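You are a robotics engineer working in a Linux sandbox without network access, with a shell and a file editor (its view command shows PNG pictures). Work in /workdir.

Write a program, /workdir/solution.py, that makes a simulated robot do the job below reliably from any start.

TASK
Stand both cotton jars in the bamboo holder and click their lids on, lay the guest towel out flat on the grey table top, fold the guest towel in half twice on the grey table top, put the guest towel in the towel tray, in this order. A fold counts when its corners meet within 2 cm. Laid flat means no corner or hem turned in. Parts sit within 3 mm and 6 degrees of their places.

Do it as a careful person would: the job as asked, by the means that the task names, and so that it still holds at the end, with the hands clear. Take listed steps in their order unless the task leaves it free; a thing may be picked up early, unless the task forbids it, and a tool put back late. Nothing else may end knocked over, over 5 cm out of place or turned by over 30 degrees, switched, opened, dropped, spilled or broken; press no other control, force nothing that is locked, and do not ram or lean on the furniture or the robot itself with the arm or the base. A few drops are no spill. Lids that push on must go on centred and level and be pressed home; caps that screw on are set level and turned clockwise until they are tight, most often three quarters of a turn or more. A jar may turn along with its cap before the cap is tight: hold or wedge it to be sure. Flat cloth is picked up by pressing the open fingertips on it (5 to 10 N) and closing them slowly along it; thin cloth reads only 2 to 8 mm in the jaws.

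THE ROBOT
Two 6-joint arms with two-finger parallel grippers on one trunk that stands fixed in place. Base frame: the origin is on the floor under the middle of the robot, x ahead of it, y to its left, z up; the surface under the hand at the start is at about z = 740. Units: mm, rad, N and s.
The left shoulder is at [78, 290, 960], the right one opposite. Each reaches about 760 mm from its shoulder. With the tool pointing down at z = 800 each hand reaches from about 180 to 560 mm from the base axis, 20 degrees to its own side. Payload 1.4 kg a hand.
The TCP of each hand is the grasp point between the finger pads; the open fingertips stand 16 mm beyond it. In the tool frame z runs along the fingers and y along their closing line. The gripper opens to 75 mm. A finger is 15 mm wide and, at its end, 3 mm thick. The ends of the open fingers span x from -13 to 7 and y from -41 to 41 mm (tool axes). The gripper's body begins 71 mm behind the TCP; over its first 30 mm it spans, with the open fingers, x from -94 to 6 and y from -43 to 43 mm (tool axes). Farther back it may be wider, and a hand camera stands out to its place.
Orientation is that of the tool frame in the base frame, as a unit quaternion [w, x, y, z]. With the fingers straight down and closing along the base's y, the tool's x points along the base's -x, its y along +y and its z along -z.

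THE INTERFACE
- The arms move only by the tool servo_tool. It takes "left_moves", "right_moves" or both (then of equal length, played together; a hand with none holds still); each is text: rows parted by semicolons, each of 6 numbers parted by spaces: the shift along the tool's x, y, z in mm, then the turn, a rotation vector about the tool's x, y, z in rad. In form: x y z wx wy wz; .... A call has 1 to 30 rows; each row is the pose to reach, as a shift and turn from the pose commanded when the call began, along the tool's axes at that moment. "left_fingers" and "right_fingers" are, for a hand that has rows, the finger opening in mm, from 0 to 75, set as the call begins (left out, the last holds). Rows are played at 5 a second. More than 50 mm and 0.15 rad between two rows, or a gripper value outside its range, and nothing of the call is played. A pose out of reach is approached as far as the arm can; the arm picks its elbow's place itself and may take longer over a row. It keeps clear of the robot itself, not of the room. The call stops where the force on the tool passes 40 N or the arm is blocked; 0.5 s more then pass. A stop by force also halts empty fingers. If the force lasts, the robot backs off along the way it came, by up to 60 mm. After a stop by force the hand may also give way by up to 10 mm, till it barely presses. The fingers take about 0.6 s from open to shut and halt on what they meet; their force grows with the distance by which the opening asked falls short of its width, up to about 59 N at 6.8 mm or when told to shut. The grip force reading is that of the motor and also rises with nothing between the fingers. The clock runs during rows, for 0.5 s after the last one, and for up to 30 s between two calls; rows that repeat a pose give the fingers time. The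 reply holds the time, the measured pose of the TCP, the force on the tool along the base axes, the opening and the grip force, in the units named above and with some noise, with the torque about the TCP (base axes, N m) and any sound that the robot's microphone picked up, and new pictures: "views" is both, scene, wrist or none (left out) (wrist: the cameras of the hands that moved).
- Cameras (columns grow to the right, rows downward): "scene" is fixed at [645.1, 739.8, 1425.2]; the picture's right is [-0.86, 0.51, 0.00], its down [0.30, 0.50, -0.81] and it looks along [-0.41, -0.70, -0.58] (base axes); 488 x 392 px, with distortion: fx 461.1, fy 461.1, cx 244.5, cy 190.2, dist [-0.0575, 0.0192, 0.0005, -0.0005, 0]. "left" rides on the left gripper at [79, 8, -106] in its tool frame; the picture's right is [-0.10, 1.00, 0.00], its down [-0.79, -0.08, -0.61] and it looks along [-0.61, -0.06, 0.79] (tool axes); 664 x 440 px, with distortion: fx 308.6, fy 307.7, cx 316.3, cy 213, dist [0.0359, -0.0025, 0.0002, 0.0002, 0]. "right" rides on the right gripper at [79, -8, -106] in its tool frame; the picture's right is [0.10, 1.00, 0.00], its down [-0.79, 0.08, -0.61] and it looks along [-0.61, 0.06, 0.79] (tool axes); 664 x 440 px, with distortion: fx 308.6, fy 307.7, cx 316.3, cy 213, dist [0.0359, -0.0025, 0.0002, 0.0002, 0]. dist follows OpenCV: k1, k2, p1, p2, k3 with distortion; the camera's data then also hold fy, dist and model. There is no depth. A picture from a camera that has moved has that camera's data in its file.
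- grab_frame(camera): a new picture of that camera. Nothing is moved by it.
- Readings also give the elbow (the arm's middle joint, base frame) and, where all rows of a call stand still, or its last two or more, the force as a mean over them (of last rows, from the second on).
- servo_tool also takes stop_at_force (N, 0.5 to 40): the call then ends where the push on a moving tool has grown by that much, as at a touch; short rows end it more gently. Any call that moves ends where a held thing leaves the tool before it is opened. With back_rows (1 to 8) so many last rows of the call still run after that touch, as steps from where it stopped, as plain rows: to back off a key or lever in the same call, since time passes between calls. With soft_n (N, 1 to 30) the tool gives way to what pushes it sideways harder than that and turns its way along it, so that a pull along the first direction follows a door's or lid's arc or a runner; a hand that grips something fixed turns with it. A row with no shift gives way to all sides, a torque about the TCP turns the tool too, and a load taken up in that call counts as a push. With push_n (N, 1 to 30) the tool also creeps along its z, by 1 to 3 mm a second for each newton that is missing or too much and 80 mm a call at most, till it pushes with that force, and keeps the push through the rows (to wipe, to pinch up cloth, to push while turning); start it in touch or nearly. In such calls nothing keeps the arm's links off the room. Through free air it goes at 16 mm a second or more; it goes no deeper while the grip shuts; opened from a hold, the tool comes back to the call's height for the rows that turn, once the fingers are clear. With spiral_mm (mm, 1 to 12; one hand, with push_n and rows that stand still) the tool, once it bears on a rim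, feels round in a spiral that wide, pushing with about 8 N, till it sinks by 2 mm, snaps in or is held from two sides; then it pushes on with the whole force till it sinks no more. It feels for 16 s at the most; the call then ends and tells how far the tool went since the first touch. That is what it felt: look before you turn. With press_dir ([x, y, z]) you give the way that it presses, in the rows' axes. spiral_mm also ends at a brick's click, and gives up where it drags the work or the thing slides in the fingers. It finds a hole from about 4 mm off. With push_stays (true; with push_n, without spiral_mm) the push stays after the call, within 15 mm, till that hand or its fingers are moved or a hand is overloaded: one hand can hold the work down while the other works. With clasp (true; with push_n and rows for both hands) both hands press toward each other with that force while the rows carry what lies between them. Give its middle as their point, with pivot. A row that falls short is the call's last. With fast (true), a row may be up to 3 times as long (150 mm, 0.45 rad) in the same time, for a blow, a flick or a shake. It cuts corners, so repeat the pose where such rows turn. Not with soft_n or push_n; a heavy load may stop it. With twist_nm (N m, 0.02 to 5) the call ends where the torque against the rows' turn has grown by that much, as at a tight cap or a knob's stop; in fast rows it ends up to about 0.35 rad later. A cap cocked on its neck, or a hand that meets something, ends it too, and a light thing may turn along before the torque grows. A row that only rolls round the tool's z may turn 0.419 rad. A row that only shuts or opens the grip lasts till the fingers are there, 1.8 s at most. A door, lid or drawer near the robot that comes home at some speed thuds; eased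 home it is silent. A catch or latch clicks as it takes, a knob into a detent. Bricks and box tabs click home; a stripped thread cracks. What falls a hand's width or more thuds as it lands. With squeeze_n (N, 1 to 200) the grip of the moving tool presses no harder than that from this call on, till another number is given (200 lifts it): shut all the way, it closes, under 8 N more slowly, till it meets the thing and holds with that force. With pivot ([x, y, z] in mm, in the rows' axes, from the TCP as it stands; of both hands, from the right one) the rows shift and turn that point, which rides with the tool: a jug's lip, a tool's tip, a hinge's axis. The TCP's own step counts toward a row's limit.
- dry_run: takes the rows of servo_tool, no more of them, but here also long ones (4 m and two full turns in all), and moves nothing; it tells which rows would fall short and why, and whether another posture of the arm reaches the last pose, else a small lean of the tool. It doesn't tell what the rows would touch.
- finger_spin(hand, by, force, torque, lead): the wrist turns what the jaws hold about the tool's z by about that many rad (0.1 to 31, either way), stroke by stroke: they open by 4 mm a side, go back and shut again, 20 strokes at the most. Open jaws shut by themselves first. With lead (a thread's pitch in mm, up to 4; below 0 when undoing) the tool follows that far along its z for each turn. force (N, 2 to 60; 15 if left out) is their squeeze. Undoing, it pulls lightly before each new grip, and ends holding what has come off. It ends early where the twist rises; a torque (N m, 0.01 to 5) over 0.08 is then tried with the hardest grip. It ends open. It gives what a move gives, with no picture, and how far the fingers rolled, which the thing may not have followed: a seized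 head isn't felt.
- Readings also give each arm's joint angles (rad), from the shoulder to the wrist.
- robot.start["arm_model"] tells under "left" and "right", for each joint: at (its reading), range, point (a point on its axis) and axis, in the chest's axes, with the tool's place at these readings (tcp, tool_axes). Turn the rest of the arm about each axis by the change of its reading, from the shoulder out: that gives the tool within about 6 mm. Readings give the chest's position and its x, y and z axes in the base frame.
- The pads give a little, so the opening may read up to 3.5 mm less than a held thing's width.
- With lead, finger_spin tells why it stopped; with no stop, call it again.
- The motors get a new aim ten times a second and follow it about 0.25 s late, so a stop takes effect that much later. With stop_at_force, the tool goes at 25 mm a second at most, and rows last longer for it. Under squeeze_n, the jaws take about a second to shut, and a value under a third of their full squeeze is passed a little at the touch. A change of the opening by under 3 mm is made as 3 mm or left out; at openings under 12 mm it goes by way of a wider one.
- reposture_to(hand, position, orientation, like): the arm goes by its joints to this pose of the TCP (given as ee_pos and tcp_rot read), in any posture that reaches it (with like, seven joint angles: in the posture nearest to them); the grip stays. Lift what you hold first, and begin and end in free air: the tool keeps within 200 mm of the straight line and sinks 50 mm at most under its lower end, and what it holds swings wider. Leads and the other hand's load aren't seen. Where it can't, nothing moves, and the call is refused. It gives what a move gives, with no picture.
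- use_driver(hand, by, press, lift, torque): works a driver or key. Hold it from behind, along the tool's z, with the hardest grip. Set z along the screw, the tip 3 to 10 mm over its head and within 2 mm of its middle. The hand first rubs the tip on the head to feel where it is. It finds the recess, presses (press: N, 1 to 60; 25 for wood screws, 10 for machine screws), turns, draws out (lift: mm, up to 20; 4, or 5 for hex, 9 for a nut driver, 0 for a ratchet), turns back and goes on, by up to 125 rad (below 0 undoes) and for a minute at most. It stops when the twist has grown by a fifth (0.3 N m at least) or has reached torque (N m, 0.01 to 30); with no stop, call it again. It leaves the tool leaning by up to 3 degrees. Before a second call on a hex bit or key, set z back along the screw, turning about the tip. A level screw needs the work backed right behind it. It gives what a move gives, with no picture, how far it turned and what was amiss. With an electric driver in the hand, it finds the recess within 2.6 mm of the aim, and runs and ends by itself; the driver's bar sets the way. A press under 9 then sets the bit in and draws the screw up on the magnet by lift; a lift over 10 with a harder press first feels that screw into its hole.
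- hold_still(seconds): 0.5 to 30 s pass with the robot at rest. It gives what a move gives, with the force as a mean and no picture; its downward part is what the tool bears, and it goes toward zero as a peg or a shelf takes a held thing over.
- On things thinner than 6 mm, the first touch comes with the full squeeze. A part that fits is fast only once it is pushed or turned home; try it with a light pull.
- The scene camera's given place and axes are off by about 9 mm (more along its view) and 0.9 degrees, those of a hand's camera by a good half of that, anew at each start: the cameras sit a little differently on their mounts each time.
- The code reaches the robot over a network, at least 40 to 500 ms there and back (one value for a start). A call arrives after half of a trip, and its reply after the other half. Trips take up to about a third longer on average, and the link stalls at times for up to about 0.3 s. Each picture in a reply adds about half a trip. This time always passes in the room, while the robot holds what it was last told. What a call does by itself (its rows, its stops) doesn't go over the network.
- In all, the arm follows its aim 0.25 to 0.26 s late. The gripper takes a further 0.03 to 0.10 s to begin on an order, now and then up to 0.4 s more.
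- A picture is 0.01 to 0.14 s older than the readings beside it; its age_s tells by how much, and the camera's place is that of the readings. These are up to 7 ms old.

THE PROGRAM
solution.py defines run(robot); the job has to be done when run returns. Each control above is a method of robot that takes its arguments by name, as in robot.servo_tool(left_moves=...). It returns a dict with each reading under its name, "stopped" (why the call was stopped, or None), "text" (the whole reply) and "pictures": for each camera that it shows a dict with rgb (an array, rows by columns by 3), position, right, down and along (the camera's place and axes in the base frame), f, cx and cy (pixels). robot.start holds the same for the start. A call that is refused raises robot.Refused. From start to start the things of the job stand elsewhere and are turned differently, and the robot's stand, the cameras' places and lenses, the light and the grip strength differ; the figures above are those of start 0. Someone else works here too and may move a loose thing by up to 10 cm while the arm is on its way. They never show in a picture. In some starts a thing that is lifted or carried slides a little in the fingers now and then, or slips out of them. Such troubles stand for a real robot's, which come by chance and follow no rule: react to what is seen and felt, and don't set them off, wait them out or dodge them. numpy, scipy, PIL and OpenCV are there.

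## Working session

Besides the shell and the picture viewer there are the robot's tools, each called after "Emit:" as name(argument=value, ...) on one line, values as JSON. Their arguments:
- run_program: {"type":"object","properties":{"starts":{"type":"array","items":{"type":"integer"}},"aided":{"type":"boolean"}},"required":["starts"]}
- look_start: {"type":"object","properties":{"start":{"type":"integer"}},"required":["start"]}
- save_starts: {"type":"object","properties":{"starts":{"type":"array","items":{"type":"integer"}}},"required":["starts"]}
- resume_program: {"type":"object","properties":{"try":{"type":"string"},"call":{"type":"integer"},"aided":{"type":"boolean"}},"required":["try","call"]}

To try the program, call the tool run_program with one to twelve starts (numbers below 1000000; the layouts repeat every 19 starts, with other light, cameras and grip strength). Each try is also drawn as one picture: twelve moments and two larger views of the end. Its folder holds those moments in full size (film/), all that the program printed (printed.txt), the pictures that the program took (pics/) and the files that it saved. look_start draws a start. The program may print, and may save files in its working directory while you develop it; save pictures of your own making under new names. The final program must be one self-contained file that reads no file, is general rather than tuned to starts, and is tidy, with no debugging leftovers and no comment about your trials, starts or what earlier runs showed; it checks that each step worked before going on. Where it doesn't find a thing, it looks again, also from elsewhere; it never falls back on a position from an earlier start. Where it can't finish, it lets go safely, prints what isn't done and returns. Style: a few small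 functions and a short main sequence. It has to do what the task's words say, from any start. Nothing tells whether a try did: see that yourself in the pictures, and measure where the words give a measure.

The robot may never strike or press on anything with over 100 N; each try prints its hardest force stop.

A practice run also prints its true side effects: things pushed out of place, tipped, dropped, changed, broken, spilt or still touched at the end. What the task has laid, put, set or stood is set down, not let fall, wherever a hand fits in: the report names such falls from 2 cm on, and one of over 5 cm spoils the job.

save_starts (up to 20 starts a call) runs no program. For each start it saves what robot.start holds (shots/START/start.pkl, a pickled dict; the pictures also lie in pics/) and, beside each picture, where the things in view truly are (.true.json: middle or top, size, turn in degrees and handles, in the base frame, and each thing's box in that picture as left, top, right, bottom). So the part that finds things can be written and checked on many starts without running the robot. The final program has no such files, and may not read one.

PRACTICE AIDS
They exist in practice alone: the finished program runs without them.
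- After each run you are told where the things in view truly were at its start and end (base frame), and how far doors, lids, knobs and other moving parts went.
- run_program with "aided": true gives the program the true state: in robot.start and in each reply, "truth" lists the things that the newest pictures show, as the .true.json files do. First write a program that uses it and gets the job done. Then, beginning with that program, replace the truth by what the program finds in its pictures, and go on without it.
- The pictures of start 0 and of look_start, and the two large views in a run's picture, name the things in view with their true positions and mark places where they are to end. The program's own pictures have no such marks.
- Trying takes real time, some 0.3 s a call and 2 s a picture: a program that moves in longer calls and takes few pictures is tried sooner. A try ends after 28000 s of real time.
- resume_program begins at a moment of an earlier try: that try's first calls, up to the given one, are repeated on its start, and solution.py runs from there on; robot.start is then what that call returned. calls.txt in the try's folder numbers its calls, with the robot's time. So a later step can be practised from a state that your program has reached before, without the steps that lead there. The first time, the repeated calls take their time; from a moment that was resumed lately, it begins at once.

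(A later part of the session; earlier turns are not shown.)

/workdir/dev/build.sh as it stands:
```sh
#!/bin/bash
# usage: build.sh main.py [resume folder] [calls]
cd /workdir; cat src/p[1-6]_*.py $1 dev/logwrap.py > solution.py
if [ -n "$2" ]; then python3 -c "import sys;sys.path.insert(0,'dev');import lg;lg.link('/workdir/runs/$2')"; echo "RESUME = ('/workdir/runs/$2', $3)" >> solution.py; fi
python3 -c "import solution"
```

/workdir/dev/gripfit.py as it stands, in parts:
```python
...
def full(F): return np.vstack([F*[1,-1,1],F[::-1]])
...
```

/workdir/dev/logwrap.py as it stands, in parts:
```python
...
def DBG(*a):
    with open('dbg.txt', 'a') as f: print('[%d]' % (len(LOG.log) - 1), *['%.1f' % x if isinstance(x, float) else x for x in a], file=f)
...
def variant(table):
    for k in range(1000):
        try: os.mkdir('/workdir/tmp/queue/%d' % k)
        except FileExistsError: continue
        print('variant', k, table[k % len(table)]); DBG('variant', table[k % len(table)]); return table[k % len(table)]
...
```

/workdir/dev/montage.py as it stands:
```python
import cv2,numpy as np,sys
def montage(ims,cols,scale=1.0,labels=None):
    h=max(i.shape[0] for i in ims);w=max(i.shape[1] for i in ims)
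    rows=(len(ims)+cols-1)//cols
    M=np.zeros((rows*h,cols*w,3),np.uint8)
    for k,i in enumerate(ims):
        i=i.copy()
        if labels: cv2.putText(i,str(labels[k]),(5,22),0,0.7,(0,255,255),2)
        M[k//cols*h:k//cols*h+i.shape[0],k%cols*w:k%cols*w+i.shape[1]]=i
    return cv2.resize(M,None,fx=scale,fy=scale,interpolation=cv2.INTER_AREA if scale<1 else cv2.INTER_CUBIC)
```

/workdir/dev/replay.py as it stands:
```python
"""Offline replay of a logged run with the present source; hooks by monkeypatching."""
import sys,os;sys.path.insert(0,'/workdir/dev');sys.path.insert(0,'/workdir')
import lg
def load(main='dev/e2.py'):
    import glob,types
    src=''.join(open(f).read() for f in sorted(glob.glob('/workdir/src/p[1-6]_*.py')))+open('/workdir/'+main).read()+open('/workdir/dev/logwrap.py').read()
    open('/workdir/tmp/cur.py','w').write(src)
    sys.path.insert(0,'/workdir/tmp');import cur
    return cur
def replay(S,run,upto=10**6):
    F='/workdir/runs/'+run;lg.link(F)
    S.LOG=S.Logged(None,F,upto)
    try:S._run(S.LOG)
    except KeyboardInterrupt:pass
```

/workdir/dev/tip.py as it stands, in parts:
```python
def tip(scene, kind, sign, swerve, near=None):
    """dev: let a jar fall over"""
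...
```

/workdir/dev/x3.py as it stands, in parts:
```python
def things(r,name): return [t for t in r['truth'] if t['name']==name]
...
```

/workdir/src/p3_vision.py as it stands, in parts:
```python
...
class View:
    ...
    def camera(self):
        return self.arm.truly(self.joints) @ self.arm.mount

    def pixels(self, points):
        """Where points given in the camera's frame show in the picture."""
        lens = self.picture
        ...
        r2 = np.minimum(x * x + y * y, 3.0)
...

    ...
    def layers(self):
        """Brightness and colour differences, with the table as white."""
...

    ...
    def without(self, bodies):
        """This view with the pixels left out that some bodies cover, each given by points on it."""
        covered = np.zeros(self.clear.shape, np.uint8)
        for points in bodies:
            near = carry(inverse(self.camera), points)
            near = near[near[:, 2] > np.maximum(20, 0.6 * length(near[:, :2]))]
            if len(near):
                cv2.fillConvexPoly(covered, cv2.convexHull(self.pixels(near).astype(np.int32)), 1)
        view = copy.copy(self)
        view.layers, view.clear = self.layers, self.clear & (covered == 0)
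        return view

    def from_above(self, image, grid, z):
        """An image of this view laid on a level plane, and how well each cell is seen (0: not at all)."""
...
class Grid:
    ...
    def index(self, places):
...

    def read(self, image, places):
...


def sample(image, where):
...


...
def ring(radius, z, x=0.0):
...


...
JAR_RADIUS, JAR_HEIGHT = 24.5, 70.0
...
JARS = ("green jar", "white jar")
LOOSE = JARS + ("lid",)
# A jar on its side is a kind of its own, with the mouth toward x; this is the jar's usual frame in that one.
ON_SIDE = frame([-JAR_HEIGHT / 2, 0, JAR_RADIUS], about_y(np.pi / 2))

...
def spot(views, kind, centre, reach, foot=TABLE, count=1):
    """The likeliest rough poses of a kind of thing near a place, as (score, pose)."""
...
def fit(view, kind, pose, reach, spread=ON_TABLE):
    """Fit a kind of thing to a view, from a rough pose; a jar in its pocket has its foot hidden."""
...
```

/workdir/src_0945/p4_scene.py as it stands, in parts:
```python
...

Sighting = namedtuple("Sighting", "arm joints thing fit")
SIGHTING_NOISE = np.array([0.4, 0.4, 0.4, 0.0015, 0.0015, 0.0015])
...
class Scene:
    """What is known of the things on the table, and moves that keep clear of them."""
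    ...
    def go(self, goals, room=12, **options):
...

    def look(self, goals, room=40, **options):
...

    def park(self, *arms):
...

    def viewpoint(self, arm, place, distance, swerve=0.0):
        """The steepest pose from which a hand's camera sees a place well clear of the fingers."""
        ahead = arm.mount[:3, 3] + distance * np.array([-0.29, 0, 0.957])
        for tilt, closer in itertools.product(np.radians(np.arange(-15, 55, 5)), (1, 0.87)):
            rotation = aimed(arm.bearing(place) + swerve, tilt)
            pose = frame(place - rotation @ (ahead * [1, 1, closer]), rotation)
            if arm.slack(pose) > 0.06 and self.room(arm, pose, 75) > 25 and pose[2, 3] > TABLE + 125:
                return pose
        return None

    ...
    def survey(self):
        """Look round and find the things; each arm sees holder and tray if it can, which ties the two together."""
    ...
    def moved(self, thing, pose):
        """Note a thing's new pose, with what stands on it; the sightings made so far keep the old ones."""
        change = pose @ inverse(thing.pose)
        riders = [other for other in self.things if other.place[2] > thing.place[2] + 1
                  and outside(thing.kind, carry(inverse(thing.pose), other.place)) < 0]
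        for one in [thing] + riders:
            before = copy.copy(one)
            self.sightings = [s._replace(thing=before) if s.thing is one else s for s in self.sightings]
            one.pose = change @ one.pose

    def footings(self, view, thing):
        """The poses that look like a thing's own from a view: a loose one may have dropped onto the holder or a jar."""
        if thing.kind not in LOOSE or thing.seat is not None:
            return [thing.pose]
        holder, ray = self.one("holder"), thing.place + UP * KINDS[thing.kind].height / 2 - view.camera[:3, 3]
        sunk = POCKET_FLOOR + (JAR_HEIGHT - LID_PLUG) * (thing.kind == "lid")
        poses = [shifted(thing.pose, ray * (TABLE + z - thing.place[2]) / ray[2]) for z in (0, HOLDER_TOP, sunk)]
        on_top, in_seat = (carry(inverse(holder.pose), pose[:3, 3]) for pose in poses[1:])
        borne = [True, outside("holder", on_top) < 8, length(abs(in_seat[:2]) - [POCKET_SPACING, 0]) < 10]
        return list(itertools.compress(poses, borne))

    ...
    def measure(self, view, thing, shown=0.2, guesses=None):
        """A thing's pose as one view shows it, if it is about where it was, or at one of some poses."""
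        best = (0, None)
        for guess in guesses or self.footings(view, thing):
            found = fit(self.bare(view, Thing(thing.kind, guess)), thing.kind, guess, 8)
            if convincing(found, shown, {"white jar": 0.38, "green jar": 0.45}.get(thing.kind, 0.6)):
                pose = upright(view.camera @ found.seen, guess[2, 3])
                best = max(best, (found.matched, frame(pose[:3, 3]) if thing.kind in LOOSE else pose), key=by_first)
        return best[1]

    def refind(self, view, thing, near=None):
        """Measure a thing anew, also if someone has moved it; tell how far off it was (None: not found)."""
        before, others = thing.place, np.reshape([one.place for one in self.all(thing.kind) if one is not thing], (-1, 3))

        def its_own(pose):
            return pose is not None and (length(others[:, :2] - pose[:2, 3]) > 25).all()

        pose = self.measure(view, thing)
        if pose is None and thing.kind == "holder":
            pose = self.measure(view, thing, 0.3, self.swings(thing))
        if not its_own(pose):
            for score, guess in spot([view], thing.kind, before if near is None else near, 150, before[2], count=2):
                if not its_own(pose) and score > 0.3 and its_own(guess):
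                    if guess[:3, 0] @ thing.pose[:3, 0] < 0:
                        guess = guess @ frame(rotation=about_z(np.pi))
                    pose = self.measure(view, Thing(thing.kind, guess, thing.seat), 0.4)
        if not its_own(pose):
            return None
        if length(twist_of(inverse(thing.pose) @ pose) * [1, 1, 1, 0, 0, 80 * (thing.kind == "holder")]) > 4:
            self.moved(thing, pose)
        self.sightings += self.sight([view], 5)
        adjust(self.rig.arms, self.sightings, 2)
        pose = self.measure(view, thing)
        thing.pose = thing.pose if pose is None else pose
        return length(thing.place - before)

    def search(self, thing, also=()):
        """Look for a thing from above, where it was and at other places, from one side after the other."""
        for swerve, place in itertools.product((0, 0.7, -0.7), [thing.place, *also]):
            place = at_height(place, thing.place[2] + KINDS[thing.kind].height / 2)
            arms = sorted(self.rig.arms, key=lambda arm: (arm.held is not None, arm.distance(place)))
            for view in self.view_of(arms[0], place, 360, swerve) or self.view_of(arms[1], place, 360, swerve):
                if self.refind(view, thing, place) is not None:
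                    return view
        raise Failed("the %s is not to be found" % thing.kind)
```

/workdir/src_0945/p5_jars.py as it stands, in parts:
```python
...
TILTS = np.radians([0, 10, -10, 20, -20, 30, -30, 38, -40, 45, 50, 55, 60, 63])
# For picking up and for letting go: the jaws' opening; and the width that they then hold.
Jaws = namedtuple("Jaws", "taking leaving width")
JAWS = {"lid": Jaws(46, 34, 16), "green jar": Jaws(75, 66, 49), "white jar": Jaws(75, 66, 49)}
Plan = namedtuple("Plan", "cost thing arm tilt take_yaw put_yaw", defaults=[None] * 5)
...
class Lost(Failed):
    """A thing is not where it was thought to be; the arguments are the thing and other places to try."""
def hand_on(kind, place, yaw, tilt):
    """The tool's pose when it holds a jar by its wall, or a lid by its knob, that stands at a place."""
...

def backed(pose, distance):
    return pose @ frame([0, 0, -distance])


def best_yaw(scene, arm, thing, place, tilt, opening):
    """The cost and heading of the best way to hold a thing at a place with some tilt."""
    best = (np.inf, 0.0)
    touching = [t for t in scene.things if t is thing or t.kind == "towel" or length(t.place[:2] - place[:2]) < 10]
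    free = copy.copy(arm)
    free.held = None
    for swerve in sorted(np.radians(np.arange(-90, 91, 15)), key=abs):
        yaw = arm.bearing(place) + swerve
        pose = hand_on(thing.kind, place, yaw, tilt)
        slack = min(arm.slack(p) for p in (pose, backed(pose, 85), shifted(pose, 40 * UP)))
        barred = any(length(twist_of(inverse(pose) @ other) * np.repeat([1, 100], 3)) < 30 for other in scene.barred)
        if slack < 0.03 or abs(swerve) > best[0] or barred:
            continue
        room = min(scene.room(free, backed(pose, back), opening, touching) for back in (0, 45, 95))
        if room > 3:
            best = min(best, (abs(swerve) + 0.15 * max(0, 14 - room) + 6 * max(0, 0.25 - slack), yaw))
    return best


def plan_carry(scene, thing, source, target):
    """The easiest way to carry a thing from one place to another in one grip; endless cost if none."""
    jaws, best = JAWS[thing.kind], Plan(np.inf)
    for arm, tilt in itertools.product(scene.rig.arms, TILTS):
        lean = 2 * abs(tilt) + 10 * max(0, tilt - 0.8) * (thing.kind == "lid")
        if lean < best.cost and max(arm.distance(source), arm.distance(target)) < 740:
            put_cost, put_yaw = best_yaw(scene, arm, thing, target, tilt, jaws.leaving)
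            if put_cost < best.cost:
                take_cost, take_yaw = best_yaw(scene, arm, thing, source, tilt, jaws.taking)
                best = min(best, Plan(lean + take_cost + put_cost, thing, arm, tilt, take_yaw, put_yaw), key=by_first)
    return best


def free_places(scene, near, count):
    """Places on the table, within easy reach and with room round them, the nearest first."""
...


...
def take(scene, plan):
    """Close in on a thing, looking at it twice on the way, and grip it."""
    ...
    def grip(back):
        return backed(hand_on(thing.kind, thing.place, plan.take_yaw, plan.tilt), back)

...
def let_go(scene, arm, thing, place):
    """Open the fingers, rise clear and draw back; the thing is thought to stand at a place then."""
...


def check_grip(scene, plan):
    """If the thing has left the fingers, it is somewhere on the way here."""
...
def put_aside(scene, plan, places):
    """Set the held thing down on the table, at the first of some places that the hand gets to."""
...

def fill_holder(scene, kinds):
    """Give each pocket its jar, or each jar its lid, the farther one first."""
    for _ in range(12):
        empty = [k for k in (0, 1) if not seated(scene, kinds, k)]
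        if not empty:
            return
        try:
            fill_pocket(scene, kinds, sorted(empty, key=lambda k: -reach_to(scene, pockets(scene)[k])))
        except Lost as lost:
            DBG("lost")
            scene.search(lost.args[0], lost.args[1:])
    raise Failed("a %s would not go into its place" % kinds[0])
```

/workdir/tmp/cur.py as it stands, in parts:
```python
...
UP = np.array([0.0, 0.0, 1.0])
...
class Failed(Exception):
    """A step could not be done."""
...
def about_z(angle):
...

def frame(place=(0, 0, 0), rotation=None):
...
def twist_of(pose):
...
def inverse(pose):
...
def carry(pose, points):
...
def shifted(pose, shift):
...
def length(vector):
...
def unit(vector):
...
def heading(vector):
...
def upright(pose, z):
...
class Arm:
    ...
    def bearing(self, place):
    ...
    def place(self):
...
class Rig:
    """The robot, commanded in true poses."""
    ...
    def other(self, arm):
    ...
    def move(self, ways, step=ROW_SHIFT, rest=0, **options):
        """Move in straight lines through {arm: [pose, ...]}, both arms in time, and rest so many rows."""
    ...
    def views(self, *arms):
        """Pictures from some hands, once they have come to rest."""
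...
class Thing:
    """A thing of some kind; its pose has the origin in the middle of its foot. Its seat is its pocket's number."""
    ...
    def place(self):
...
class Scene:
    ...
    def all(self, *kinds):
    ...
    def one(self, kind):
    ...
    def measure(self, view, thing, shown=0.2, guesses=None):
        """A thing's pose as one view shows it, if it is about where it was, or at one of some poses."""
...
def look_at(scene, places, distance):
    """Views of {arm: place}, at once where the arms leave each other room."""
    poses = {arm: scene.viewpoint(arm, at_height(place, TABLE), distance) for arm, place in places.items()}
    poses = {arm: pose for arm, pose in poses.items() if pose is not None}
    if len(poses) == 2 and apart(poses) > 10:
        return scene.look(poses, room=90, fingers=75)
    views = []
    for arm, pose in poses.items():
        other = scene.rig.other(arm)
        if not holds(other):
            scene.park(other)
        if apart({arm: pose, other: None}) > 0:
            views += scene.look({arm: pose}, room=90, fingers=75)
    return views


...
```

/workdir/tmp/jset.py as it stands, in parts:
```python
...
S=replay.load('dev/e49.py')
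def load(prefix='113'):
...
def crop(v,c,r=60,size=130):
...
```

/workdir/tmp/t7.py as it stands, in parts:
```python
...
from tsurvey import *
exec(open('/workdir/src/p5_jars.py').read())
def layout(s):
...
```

View /workdir/tmp/v.png

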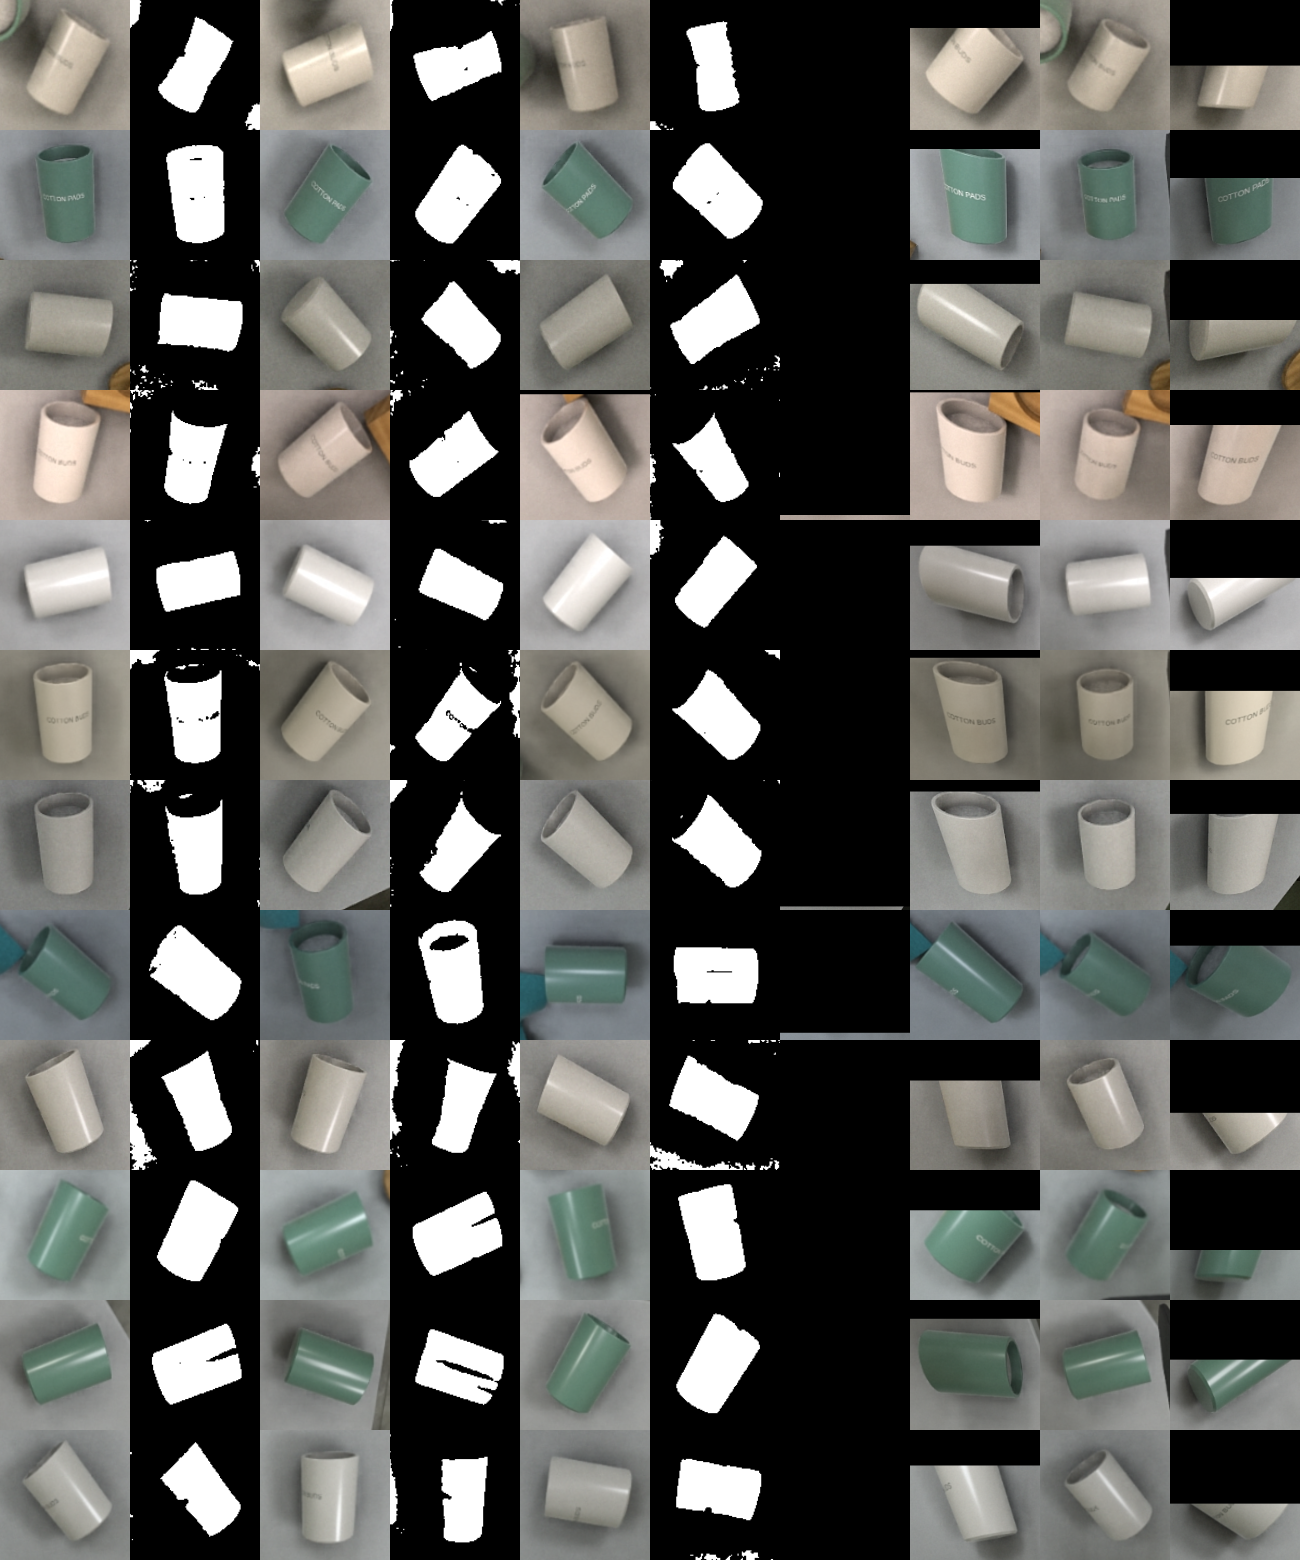

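```bash
cd /workdir; cat > tmp/t121.py <<'E'
import sys;sys.path.insert(0,'/workdir/tmp')
from jset import *
rows=[]
for D in load():
    sc=D['scene']; kind='fallen '+D['kind']; V=D['views'][:3]; c=D['true'][0]
    jar=sc.one(D['kind']); sc.things.remove(jar)
    fp=[]
    for v in D['views']:
        t=S.Thing(D['kind'],S.frame(D['guess'])); 
        p=sc.measure(v,t)
        for s,g in S.spot([v],D['kind'],D['guess'],150,740,count=2):
            if p is None and s>0.3: p=sc.measure(v,S.Thing(D['kind'],g),0.4)
        fp.append('-' if p is None else 'X%d'%S.length(p[:2,3]-c[:2]))
    pose=S.spot(V,kind,D['guess'],300)[0][1]; out=[]; ims=[]
    for v in D['views']:
        f=S.fit(v,kind,pose,8)
        if f is None or f.shown<0.75: continue
        for k,flip in enumerate((0,np.pi)):
            seen=f.seen@S.frame(rotation=S.about_z(flip))@S.ON_SIDE
            e=S.carry(seen,[0,0,70]); cos=-S.unit(e)@seen[:3,2]
            if cos>0.12:
                L=[S.sample(v.layers['light'],v.pixels(S.carry(seen,S.ring(r,70)))) for r in (23.3,20,15,9)]
                inner=np.concatenate(L[1:]); out.append('%d: c%.2f rim %.2f var %.3f'%(k,cos,np.median(L[0]/L[1]),inner.std()/inner.mean()))
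                g=np.stack(np.meshgrid(np.linspace(-30,30,80),np.linspace(-30,30,80)),-1); P=np.dstack([g[...,::-1],np.full((80,80),70)])
                im=cv2.remap(v.picture['rgb'][...,::-1].copy(),v.pixels(S.carry(seen,P)).astype(np.float32),None,cv2.INTER_LINEAR); cv2.putText(im,'%d %.2f'%(k,cos),(1,10),0,0.35,(0,0,255)); ims.append(im)
    print(D['name'],D['kind'][0],' '.join(fp),' | '.join(out))
    ims+=[np.zeros((80,80,3),np.uint8)]*(7-len(ims)); rows.append(np.hstack(ims))
cv2.imwrite('/workdir/tmp/v.png',np.hstack([np.vstack(rows[:6]),np.vstack(rows[6:])]))
E
python3 tmp/t121.py
```

```text
131 w - - X74 - - X73 - 0: c0.18 rim nan var 0.713 | 0: c0.27 rim 1.18 var 0.101
133 g - - - - - - - 1: c0.24 rim 1.34 var 0.168 | 1: c0.14 rim 1.20 var 0.184 | 1: c0.14 rim 1.17 var 0.137 | 1: c0.15 rim nan var 0.967 | 1: c0.35 rim 1.24 var 0.191
135 w - X115 - - - X117 - 1: c0.23 rim 0.96 var 0.069 | 0: c0.19 rim 1.37 var 0.091
137 w - - - - - - - 0: c0.37 rim 1.28 var 0.096 | 0: c0.20 rim 1.14 var 0.113 | 0: c0.37 rim 1.21 var 0.154 | 0: c0.46 rim 1.44 var 0.151 | 0: c0.50 rim 1.29 var 0.101
138 w - - - - - - - 0: c0.31 rim 1.30 var 0.154
139 w X117 - X115 - - - X116 1: c0.29 rim 1.05 var 0.113 | 1: c0.23 rim 1.08 var 0.126 | 1: c0.24 rim 1.06 var 0.094 | 1: c0.32 rim 1.03 var 0.147 | 1: c0.45 rim 1.06 var 0.112
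140 w - - - - - - - 1: c0.37 rim 1.10 var 0.151 | 1: c0.29 rim 1.10 var 0.167 | 1: c0.24 rim 1.01 var 0.127 | 1: c0.38 rim nan var 0.396 | 1: c0.48 rim 1.11 var 0.152
142 g - - - - - - - 1: c0.22 rim 1.24 var 0.135 | 1: c0.45 rim 1.13 var 0.235 | 1: c0.30 rim 1.19 var 0.181
143 w - - - - - - - 1: c0.32 rim 1.01 var 0.111
144 g - - - - - - - 
145 g - - - - - - - 0: c0.29 rim 1.26 var 0.179
146 w - - - - - - - 1: c0.12 rim 1.03 var 0.076 | 1: c0.27 rim 1.10 var 0.094/workdir/tmp/t121.py:23: RuntimeWarning: invalid value encountered in divide
  inner=np.concatenate(L[1:]); out.append('%d: c%.2f rim %.2f var %.3f'%(k,cos,np.median(L[0]/L[1]),inner.std()/inner.mean()))
```

View /workdir/tmp/v.png

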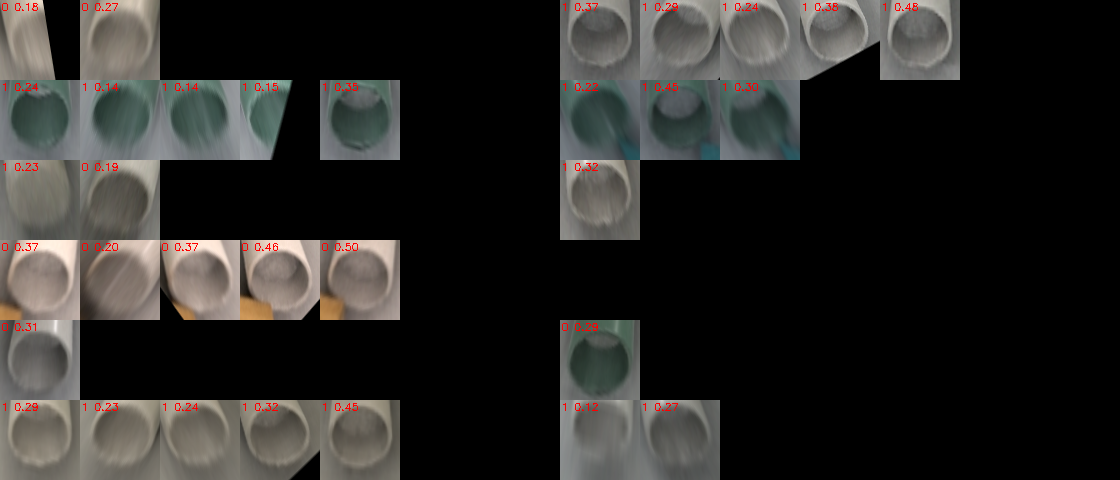

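```bash
cd /workdir; cat > tmp/t122.py <<'E'
import sys;sys.path.insert(0,'/workdir/tmp')
from jset import *
ims=[]
for D in load():
    sc=D['scene']; c=D['true'][0]
    if D['name']=='131': print(D['true'])
    jar=sc.one(D['kind']); sc.things.remove(jar)
    for v in D['views']:
        for s,g in S.spot([v],D['kind'],D['guess'],150,740,count=2):
            p=sc.measure(v,S.Thing(D['kind'],g),0.4) if s>0.3 else None
            if p is not None:
                n=min(sc.all('holder','tray',*S.LOOSE),key=lambda t:S.length(t.place[:2]-p[:2,3]))
                print(D['name'],'%.2f'%s,p[:3,3].round(),n.kind,n.place.round()); ims.append(crop(v,p[:3,3]+[0,0,50]))
cv2.imwrite('/workdir/tmp/v.png',np.hstack(ims))
E
python3 tmp/t122.py
```

```text
(array([373.6, 341.5, 765. ]), {'name': 'cotton bud jar', 'centre': [382.0, 341.0, 765.0], 'size': [49.0, 49.0, 70.0], 'yaw': 65.0, 'tilt': 90, 'foot_top_z': [730.0, 799.0]})
131 0.39 [328. 282. 740.] green jar [328. 283. 740.]
131 0.38 [328. 284. 740.] green jar [328. 283. 740.]
135 0.64 [285. 378. 740.] green jar [284. 378. 740.]
135 0.47 [284. 378. 740.] green jar [284. 378. 740.]
139 0.40 [506. 336. 740.] green jar [508. 337. 740.]
139 0.42 [507. 339. 740.] green jar [508. 337. 740.]
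139 0.45 [506. 338. 740.] green jar [508. 337. 740.]
```

```bash
cd /workdir; python3 - <<'E'
def sub(p,a,b):
    s=open(p).read(); assert s.count(a)==1,(p,a,s.count(a)); open(p,'w').write(s.replace(a,b))
P3,P4,P5='src/p3_vision.py','src/p4_scene.py','src/p5_jars.py'
sub(P3,'''ON_SIDE = frame(''','''FALLEN = ("fallen green jar", "fallen white jar")
ON_SIDE = frame(''')
sub(P3,'''is a kind of its own, with the mouth toward x; this is the jar's usual frame in that one.''','''is a kind of its own, with the mouth toward x; ON_SIDE is the jar's usual frame in that one.''')
sub(P4,'''def viewpoint(self, arm, place, distance, swerve=0.0):''','''def viewpoint(self, arm, place, distance, swerve=0.0, least_tilt=-15):''')
sub(P4,'''np.radians(np.arange(-15, 55, 5))''','''np.radians(np.arange(least_tilt, 55, 5))''')
sub(P4,'''        for one in [thing] + riders:
''','''        for one in [thing] + riders * (thing.kind == "holder" or thing.seat is not None):
''')
sub(P4,'''        if thing.kind not in LOOSE or thing.seat is not None:
            return [thing.pose]''','''        if thing.kind not in LOOSE + FALLEN or thing.seat is not None:
            return [thing.pose]''')
sub(P4,'''{"white jar": 0.38, "green jar": 0.45}.get(thing.kind, 0.6)''','''{"white jar": 0.38, "green jar": 0.45, "fallen green jar": 0.45}.get(thing.kind, 0.6)''')
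sub(P4,'''        before, others = thing.place, np.reshape([one.place for one in self.all(thing.kind) if one is not thing], (-1, 3))
''','''        alike = self.all(*JARS) if thing.kind in JARS + FALLEN else self.all(thing.kind)
        before, others = thing.place, np.reshape([one.place for one in alike if one is not thing], (-1, 3))
''')
sub(P4,'''        for swerve, place in itertools.product((0, 0.7, -0.7), [thing.place, *also]):''','''        views = []
        for swerve, place in itertools.product((0, 0.7, -0.7), [thing.place, *also]):''')
sub(P4,'''                    return view
        raise Failed("the %s is not to be found" % thing.kind)''','''                    return view
                views.append(view)
        raise Unseen(thing, views)''')
sub(P4,'''Sighting = namedtuple(''','''class Unseen(Failed):
    """None of some views shows a thing."""

    def __init__(self, thing, views):
        super().__init__("the %s is not to be found" % thing.kind)
        self.thing, self.views = thing, views


Sighting = namedtuple(''')
sub(P5,'''JAWS = {"lid": Jaws(46, 34, 16), "green jar": Jaws(75, 66, 49), "white jar": Jaws(75, 66, 49)}''','''JAWS = {"lid": Jaws(46, 34, 16), **dict.fromkeys(JARS + FALLEN, Jaws(75, 66, 49))}''')
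sub(P5,'''def backed(pose, distance):''','''def grip_on(thing, yaw, tilt):
    """The same for a thing as it is; on a fallen jar the angles are those that it would have upright."""
    if thing.kind in FALLEN:
        return thing.pose @ ON_SIDE @ hand_on(thing.kind, np.zeros(3), yaw, tilt)
    return hand_on(thing.kind, thing.place, yaw, tilt)


def backed(pose, distance):''')
s=open(P5).read(); a=s.index('def best_yaw('); b=s.index('def plan_carry(')
s=s[:a]+'''def strain(scene, arm, thing, place, pose, opening):
    """What want of reach and room costs a hand that grips a thing at a place; endless if it can't."""
    touching = [t for t in scene.things if t is thing or t.kind == "towel" or length(t.place[:2] - place[:2]) < 10]
    free = copy.copy(arm)
    free.held = None
    slack = min(arm.slack(p) for p in (pose, backed(pose, 85), shifted(pose, 40 * UP)))
    if slack < 0.03 or any(length(twist_of(inverse(pose) @ other) * np.repeat([1, 100], 3)) < 30 for other in scene.barred):
        return np.inf
    room = min(scene.room(free, backed(pose, back), opening, touching) for back in (0, 45, 95))
    return 0.15 * max(0, 14 - room) + 6 * max(0, 0.25 - slack) if room > 3 else np.inf


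def best_yaw(scene, arm, thing, place, tilt, opening):
    """The cost and heading of the best way to hold a thing at a place with some tilt."""
    best = (np.inf, 0.0)
    for swerve in sorted(np.radians(np.arange(-90, 91, 15)), key=abs):
        if abs(swerve) <= best[0]:
            yaw = arm.bearing(place) + swerve
            cost = abs(swerve) + strain(scene, arm, thing, place, hand_on(thing.kind, place, yaw, tilt), opening)
            best = min(best, (cost, yaw))
    return best


'''+s[b:]
open(P5,'w').write(s)
sub(P5,'''backed(hand_on(thing.kind, thing.place, plan.take_yaw, plan.tilt), back)''','''backed(grip_on(thing, plan.take_yaw, plan.tilt), back)''')
s=open(P5).read(); a=s.index('def fill_holder(')
s=s[:a]+'''def fallen_pose(scene, jar, views):
    """Where some views show a jar on its side, with its mouth at either end; None if they don't."""
    for score, pose in spot(views, jar.kind, jar.place, 500, count=3) if views else []:
        for view in views * (score > 0.6):
            seen = scene.measure(view, Thing(jar.kind, pose), 0.6)
            if seen is not None and all(length(seen[:2, 3] - other.place[:2]) > 30 for other in scene.all(*JARS)):
                return seen
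    return None


def hollow(view, jar):
    """Whether the end of a fallen jar that lies toward x shows a hollow, and not a plain face."""
    seen = inverse(view.camera) @ jar.pose @ ON_SIDE
    points = np.vstack([ring(radius, JAR_HEIGHT) for radius in (5, 10, 14, 17, 19)])
    light = np.log(sample(view.layers["light"], view.pixels(carry(seen, points))) + 0.05)
    uneven = np.std(light - points @ np.linalg.lstsq(points, light)[0])
    DBG("hollow", "%.3f" % uneven, END(view, jar))
    return uneven > 0.04


def find_mouth(scene, jar):
    """Look at a slant at one end of a fallen jar, and turn its pose so that the mouth lies toward x."""
    middle, half_turn = jar.place + JAR_RADIUS * UP, frame(rotation=about_z(np.pi))

    def facing(camera):
        return unit(camera[:3, 3] - middle) @ jar.pose[:3, 0]

    posts = [(arm, scene.viewpoint(arm, middle, 270, swerve, 20)) for arm in scene.rig.arms for swerve in np.arange(-4, 5) * 0.3]
    posts = [(abs(abs(facing(pose @ arm.mount)) - 0.6), arm, pose) for arm, pose in posts if pose is not None]
    for _, arm, pose in sorted(posts, key=by_first)[:4]:
        scene.park(scene.rig.other(arm))
        view = scene.look({arm: pose})[0]
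        if scene.refind(view, jar) is not None:
            if facing(view.camera) < 0:
                jar.pose = jar.pose @ half_turn
            if not hollow(view, jar):
                jar.pose = jar.pose @ half_turn
            return
    raise Lost(jar)


def plan_fallen(scene, jar, tilts):
    """The easiest grip from above on a fallen jar, at one of some angles to its axis."""
    plans = [Plan(0, jar, arm, tilt, np.pi * (tilt < 0)) for arm in scene.rig.arms for tilt in np.radians(tilts)]
    plans = [plan._replace(cost=strain(scene, plan.arm, jar, jar.place, grip_on(jar, plan.take_yaw, plan.tilt), 75)
                           + 1 - abs(np.sin(plan.tilt))) for plan in plans]
    return min(plans, key=by_first)


def lay_handy(scene, plan):
    """Lay the fallen jar that a hand holds where, and the way round that, it is easily stood up."""
    arm, jar = plan.arm, plan.thing
    for place, yaw in itertools.product(free_places(scene, jar.place, 30), np.arange(16) * np.pi / 8):
        lying = Thing("fallen " + jar.kind, frame(place, about_z(yaw)))
        goal = grip_on(lying, plan.take_yaw, plan.tilt)
        if strain(scene, arm, jar, place, goal, 75) < 1 and plan_fallen(scene, lying, RIGHTING).cost < 1:
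            scene.go({arm: shifted(goal, 20 * UP)}, step=23)
            check_grip(scene, plan)
            scene.rig.move({arm: [shifted(goal, -4 * UP)]}, step=3, stop_at_force=14)
            return let_go(scene, arm, jar, place)
    raise Failed("there is no place to put the %s down" % jar.kind)


def stand_up(scene, unseen):
    """Stand up a jar that is not seen standing; if no hand can as it lies, lay it somewhere handier."""
    jar, kind = unseen.thing, unseen.thing.kind
    scene.moved(jar, jar.pose)
    try:
        jar.kind = "fallen " + kind
        pose = fallen_pose(scene, jar, unseen.views)
        if pose is None:
            raise unseen
        jar.pose = pose
        find_mouth(scene, jar)
        righting = plan_fallen(scene, jar, RIGHTING)
        plan = righting if righting.cost < np.inf else plan_fallen(scene, jar, np.outer([1, -1], np.arange(30, 151, 10)).ravel())
        DBG("FALLEN", jar.place, np.degrees(heading(jar.pose[:, 0])), plan.arm.name, np.degrees(plan.tilt), plan.cost, righting.cost)
        if plan.cost == np.inf:
            raise Failed("no hand can grip the %s" % jar.kind)
        take(scene, plan)
    finally:
        jar.kind = kind
    plan.arm.held = Thing(kind, inverse(hand_on(kind, np.zeros(3), plan.take_yaw, plan.tilt)))
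    scene.rig.move({plan.arm: [shifted(plan.arm.pose, 40 * UP)]}, step=10)
    if plan is righting:
        return put_aside(scene, plan, free_places(scene, jar.place, 80))
    lay_handy(scene, plan)
    raise Lost(jar)


def recover(scene, lost):
    """Find a lost thing again, and see to it that it stands."""
    for _ in range(6):
        try:
            try:
                return scene.search(lost.args[0], lost.args[1:])
            except Unseen as unseen:
                if unseen.thing.kind not in JARS:
                    raise
                stand_up(scene, unseen)
                lost = Lost(unseen.thing)
        except Lost as again:
            lost = again
    raise Failed("the %s could not be stood up" % lost.args[0].kind)


'''+s[a:]
open(P5,'w').write(s)
sub(P5,'''            scene.search(lost.args[0], lost.args[1:])
    raise Failed("a %s''','''            recover(scene, lost)
    raise Failed("a %s''')
sub(P5,'''# For picking up and for letting go''','''RIGHTING = (58, 52, 45, 38, -42, -36)
# For picking up and for letting go''')
E
cat >> dev/logwrap.py <<'E'
def END(view, jar):
    seen = inverse(view.camera) @ jar.pose @ ON_SIDE
    g = np.stack(np.meshgrid(np.linspace(-30, 30, 121), np.linspace(-30, 30, 121)), -1); P = np.dstack([g[..., ::-1], np.full((121, 121), 70)])
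    where = view.pixels(carry(seen, P)).astype(np.float32)
    pickle.dump(dict(rgb=cv2.remap(view.picture['rgb'], where, None, cv2.INTER_LINEAR), light=cv2.remap(view.layers['light'], where, None, cv2.INTER_LINEAR), full=view.picture['rgb']), open('end_%03d.pkl' % len(LOG.log), 'wb'))
    return 'cos %.2f' % (-unit(carry(seen, [0, 0, 70])) @ seen[:3, 2])
E
cat dev/tip.py > dev/e53.py; cat >> dev/e53.py <<'E'
def run(robot):
    scene = Scene(Rig(robot)); scene.survey(); kind, sign, swerve = variant(VARIANTS)
    jar = tip(scene, kind, sign, swerve); DBG('tipped')
    recover(scene, Lost(jar)); print('stands at', jar.place)
VARIANTS = [('white jar', 1, 0), ('white jar', -1, 0), ('green jar', 1, 1.2), ('white jar', 1, 1.3), ('white jar', -1, -1.3), ('green jar', -1, 0),
            ('white jar', 1, -0.7), ('green jar', -1, 0.7), ('green jar', 1, -0.6), ('white jar', 1, 0.4), ('white jar', -1, 1.5), ('green jar', 1, 0)]
E
cat > tmp/t123.py <<'E'
import sys,time;sys.path.insert(0,'/workdir/tmp')
from jset import *
S.DBG=lambda *a:None
for D in load():
    sc=D['scene']; jar=sc.one(D['kind']); jar.kind='fallen '+jar.kind; t=time.time()
    jar.pose=S.fallen_pose(sc,jar,D['views'][:3]); o=[]
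    for f in (0,np.pi):
        jar.pose=jar.pose@S.frame(rotation=S.about_z(f))
        r=S.plan_fallen(sc,jar,S.RIGHTING); m=S.plan_fallen(sc,jar,np.outer([1,-1],np.arange(30,151,10)).ravel())
        o.append('%d: %s %d %.1f / %s %d %.1f'%(np.degrees(S.heading(jar.pose[:,0])),r.arm.name,np.degrees(r.tilt),r.cost,m.arm.name,np.degrees(m.tilt),m.cost))
        if r.cost<99: o.append('put %d'%sum(S.best_yaw(sc,r.arm,S.Thing(D['kind'],jar.pose),p,r.tilt,66)[0]<99 for p in S.free_places(sc,jar.place,80)))
    print(D['name'],jar.place.round(),o,'%.1f'%(time.time()-t))
E
python3 tmp/t123.py
```

```text
Traceback (most recent call last):
  File "/workdir/tmp/t123.py", line 6, in <module>
    jar.pose=S.fallen_pose(sc,jar,D['views'][:3]); o=[]
             ~~~~~~~~~~~~~^^^^^^^^^^^^^^^^^^^^^^^
  File "/workdir/tmp/cur.py", line 1385, in fallen_pose
    for view in views * (score > 0.6):
                ~~~~~~^~~~~~~~~~~~~~~
TypeError: can't multiply sequence by non-int of type 'numpy.bool'
```

```bash
cd /workdir; python3 - <<'E'
def sub(p,a,b):
    s=open(p).read(); assert s.count(a)==1,(p,a,s.count(a)); open(p,'w').write(s.replace(a,b))
sub('src/p5_jars.py','''    for score, pose in spot(views, jar.kind, jar.place, 500, count=3) if views else []:
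        for view in views * (score > 0.6):
            seen = scene.measure(view, Thing(jar.kind, pose), 0.6)
            if seen is not None and all(length(seen[:2, 3] - other.place[:2]) > 30 for other in scene.all(*JARS)):
                return seen
''','''    guesses = spot(views, jar.kind, jar.place, 500, count=3) if views else []
    for (score, guess), view in itertools.product(guesses, views):
        pose = scene.measure(view, Thing(jar.kind, guess), 0.6) if score > 0.6 else None
        if pose is not None and all(length(pose[:2, 3] - other.place[:2]) > 30 for other in scene.all(*JARS)):
            return pose
''')
E
python3 tmp/t123.py
```

```text
131 [374. 342. 740.] ['154: left 58 inf / left -50 1.7', '-25: left 58 inf / left 70 0.6'] 1.0
133 [459. 353. 740.] ['7: left 58 inf / left 90 0.4', '-172: left -42 1.0 / left -90 0.4', 'put 12'] 1.0
135 [399. 356. 740.] ['82: left 58 inf / left -130 0.3', '-97: left 52 0.3 / left 50 0.3', 'put 13'] 1.0
137 [546. 119. 740.] ['145: left -42 1.0 / left -70 0.8', 'put 10', '-34: left 58 inf / left 110 0.8'] 1.1
138 [267. 539. 740.] ['142: left 52 0.3 / left 50 0.3', 'put 20', '-37: left 52 0.3 / left 50 0.3', 'put 20'] 1.3
139 [490. 452. 740.] ['18: left 58 inf / left 100 0.6', '-161: left 58 inf / left -80 0.6'] 0.8
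140 [510. 493. 740.] ['23: left 58 inf / left 110 0.8', '-156: left -42 1.0 / left -80 0.6', 'put 13'] 1.1
142 [546. 115. 740.] ['23: left 58 inf / left 110 0.8', '-156: left -42 1.0 / left -70 0.8', 'put 9'] 0.9
143 [301. 466. 740.] ['51: left 58 inf / left 80 0.3', '-128: left 58 inf / left -100 0.3'] 0.8
144 [380. 285. 740.] ['144: left 58 inf / left -100 0.3', '-35: left 58 inf / left 80 0.3'] 0.6
145 [238. 606. 740.] ['160: left 52 0.3 / left 50 0.3', 'put 9', '-19: left 58 0.3 / left -130 0.3', 'put 9'] 0.9
146 [308. 393. 740.] ['51: left 58 1.6 / left 80 0.3', 'put 17', '-128: left 58 inf / left -100 0.3'] 1.1
```

```bash
cd /workdir; rm -rf tmp/queue; mkdir tmp/queue; dev/build.sh dev/e53.py
```

```text
(no output)
```

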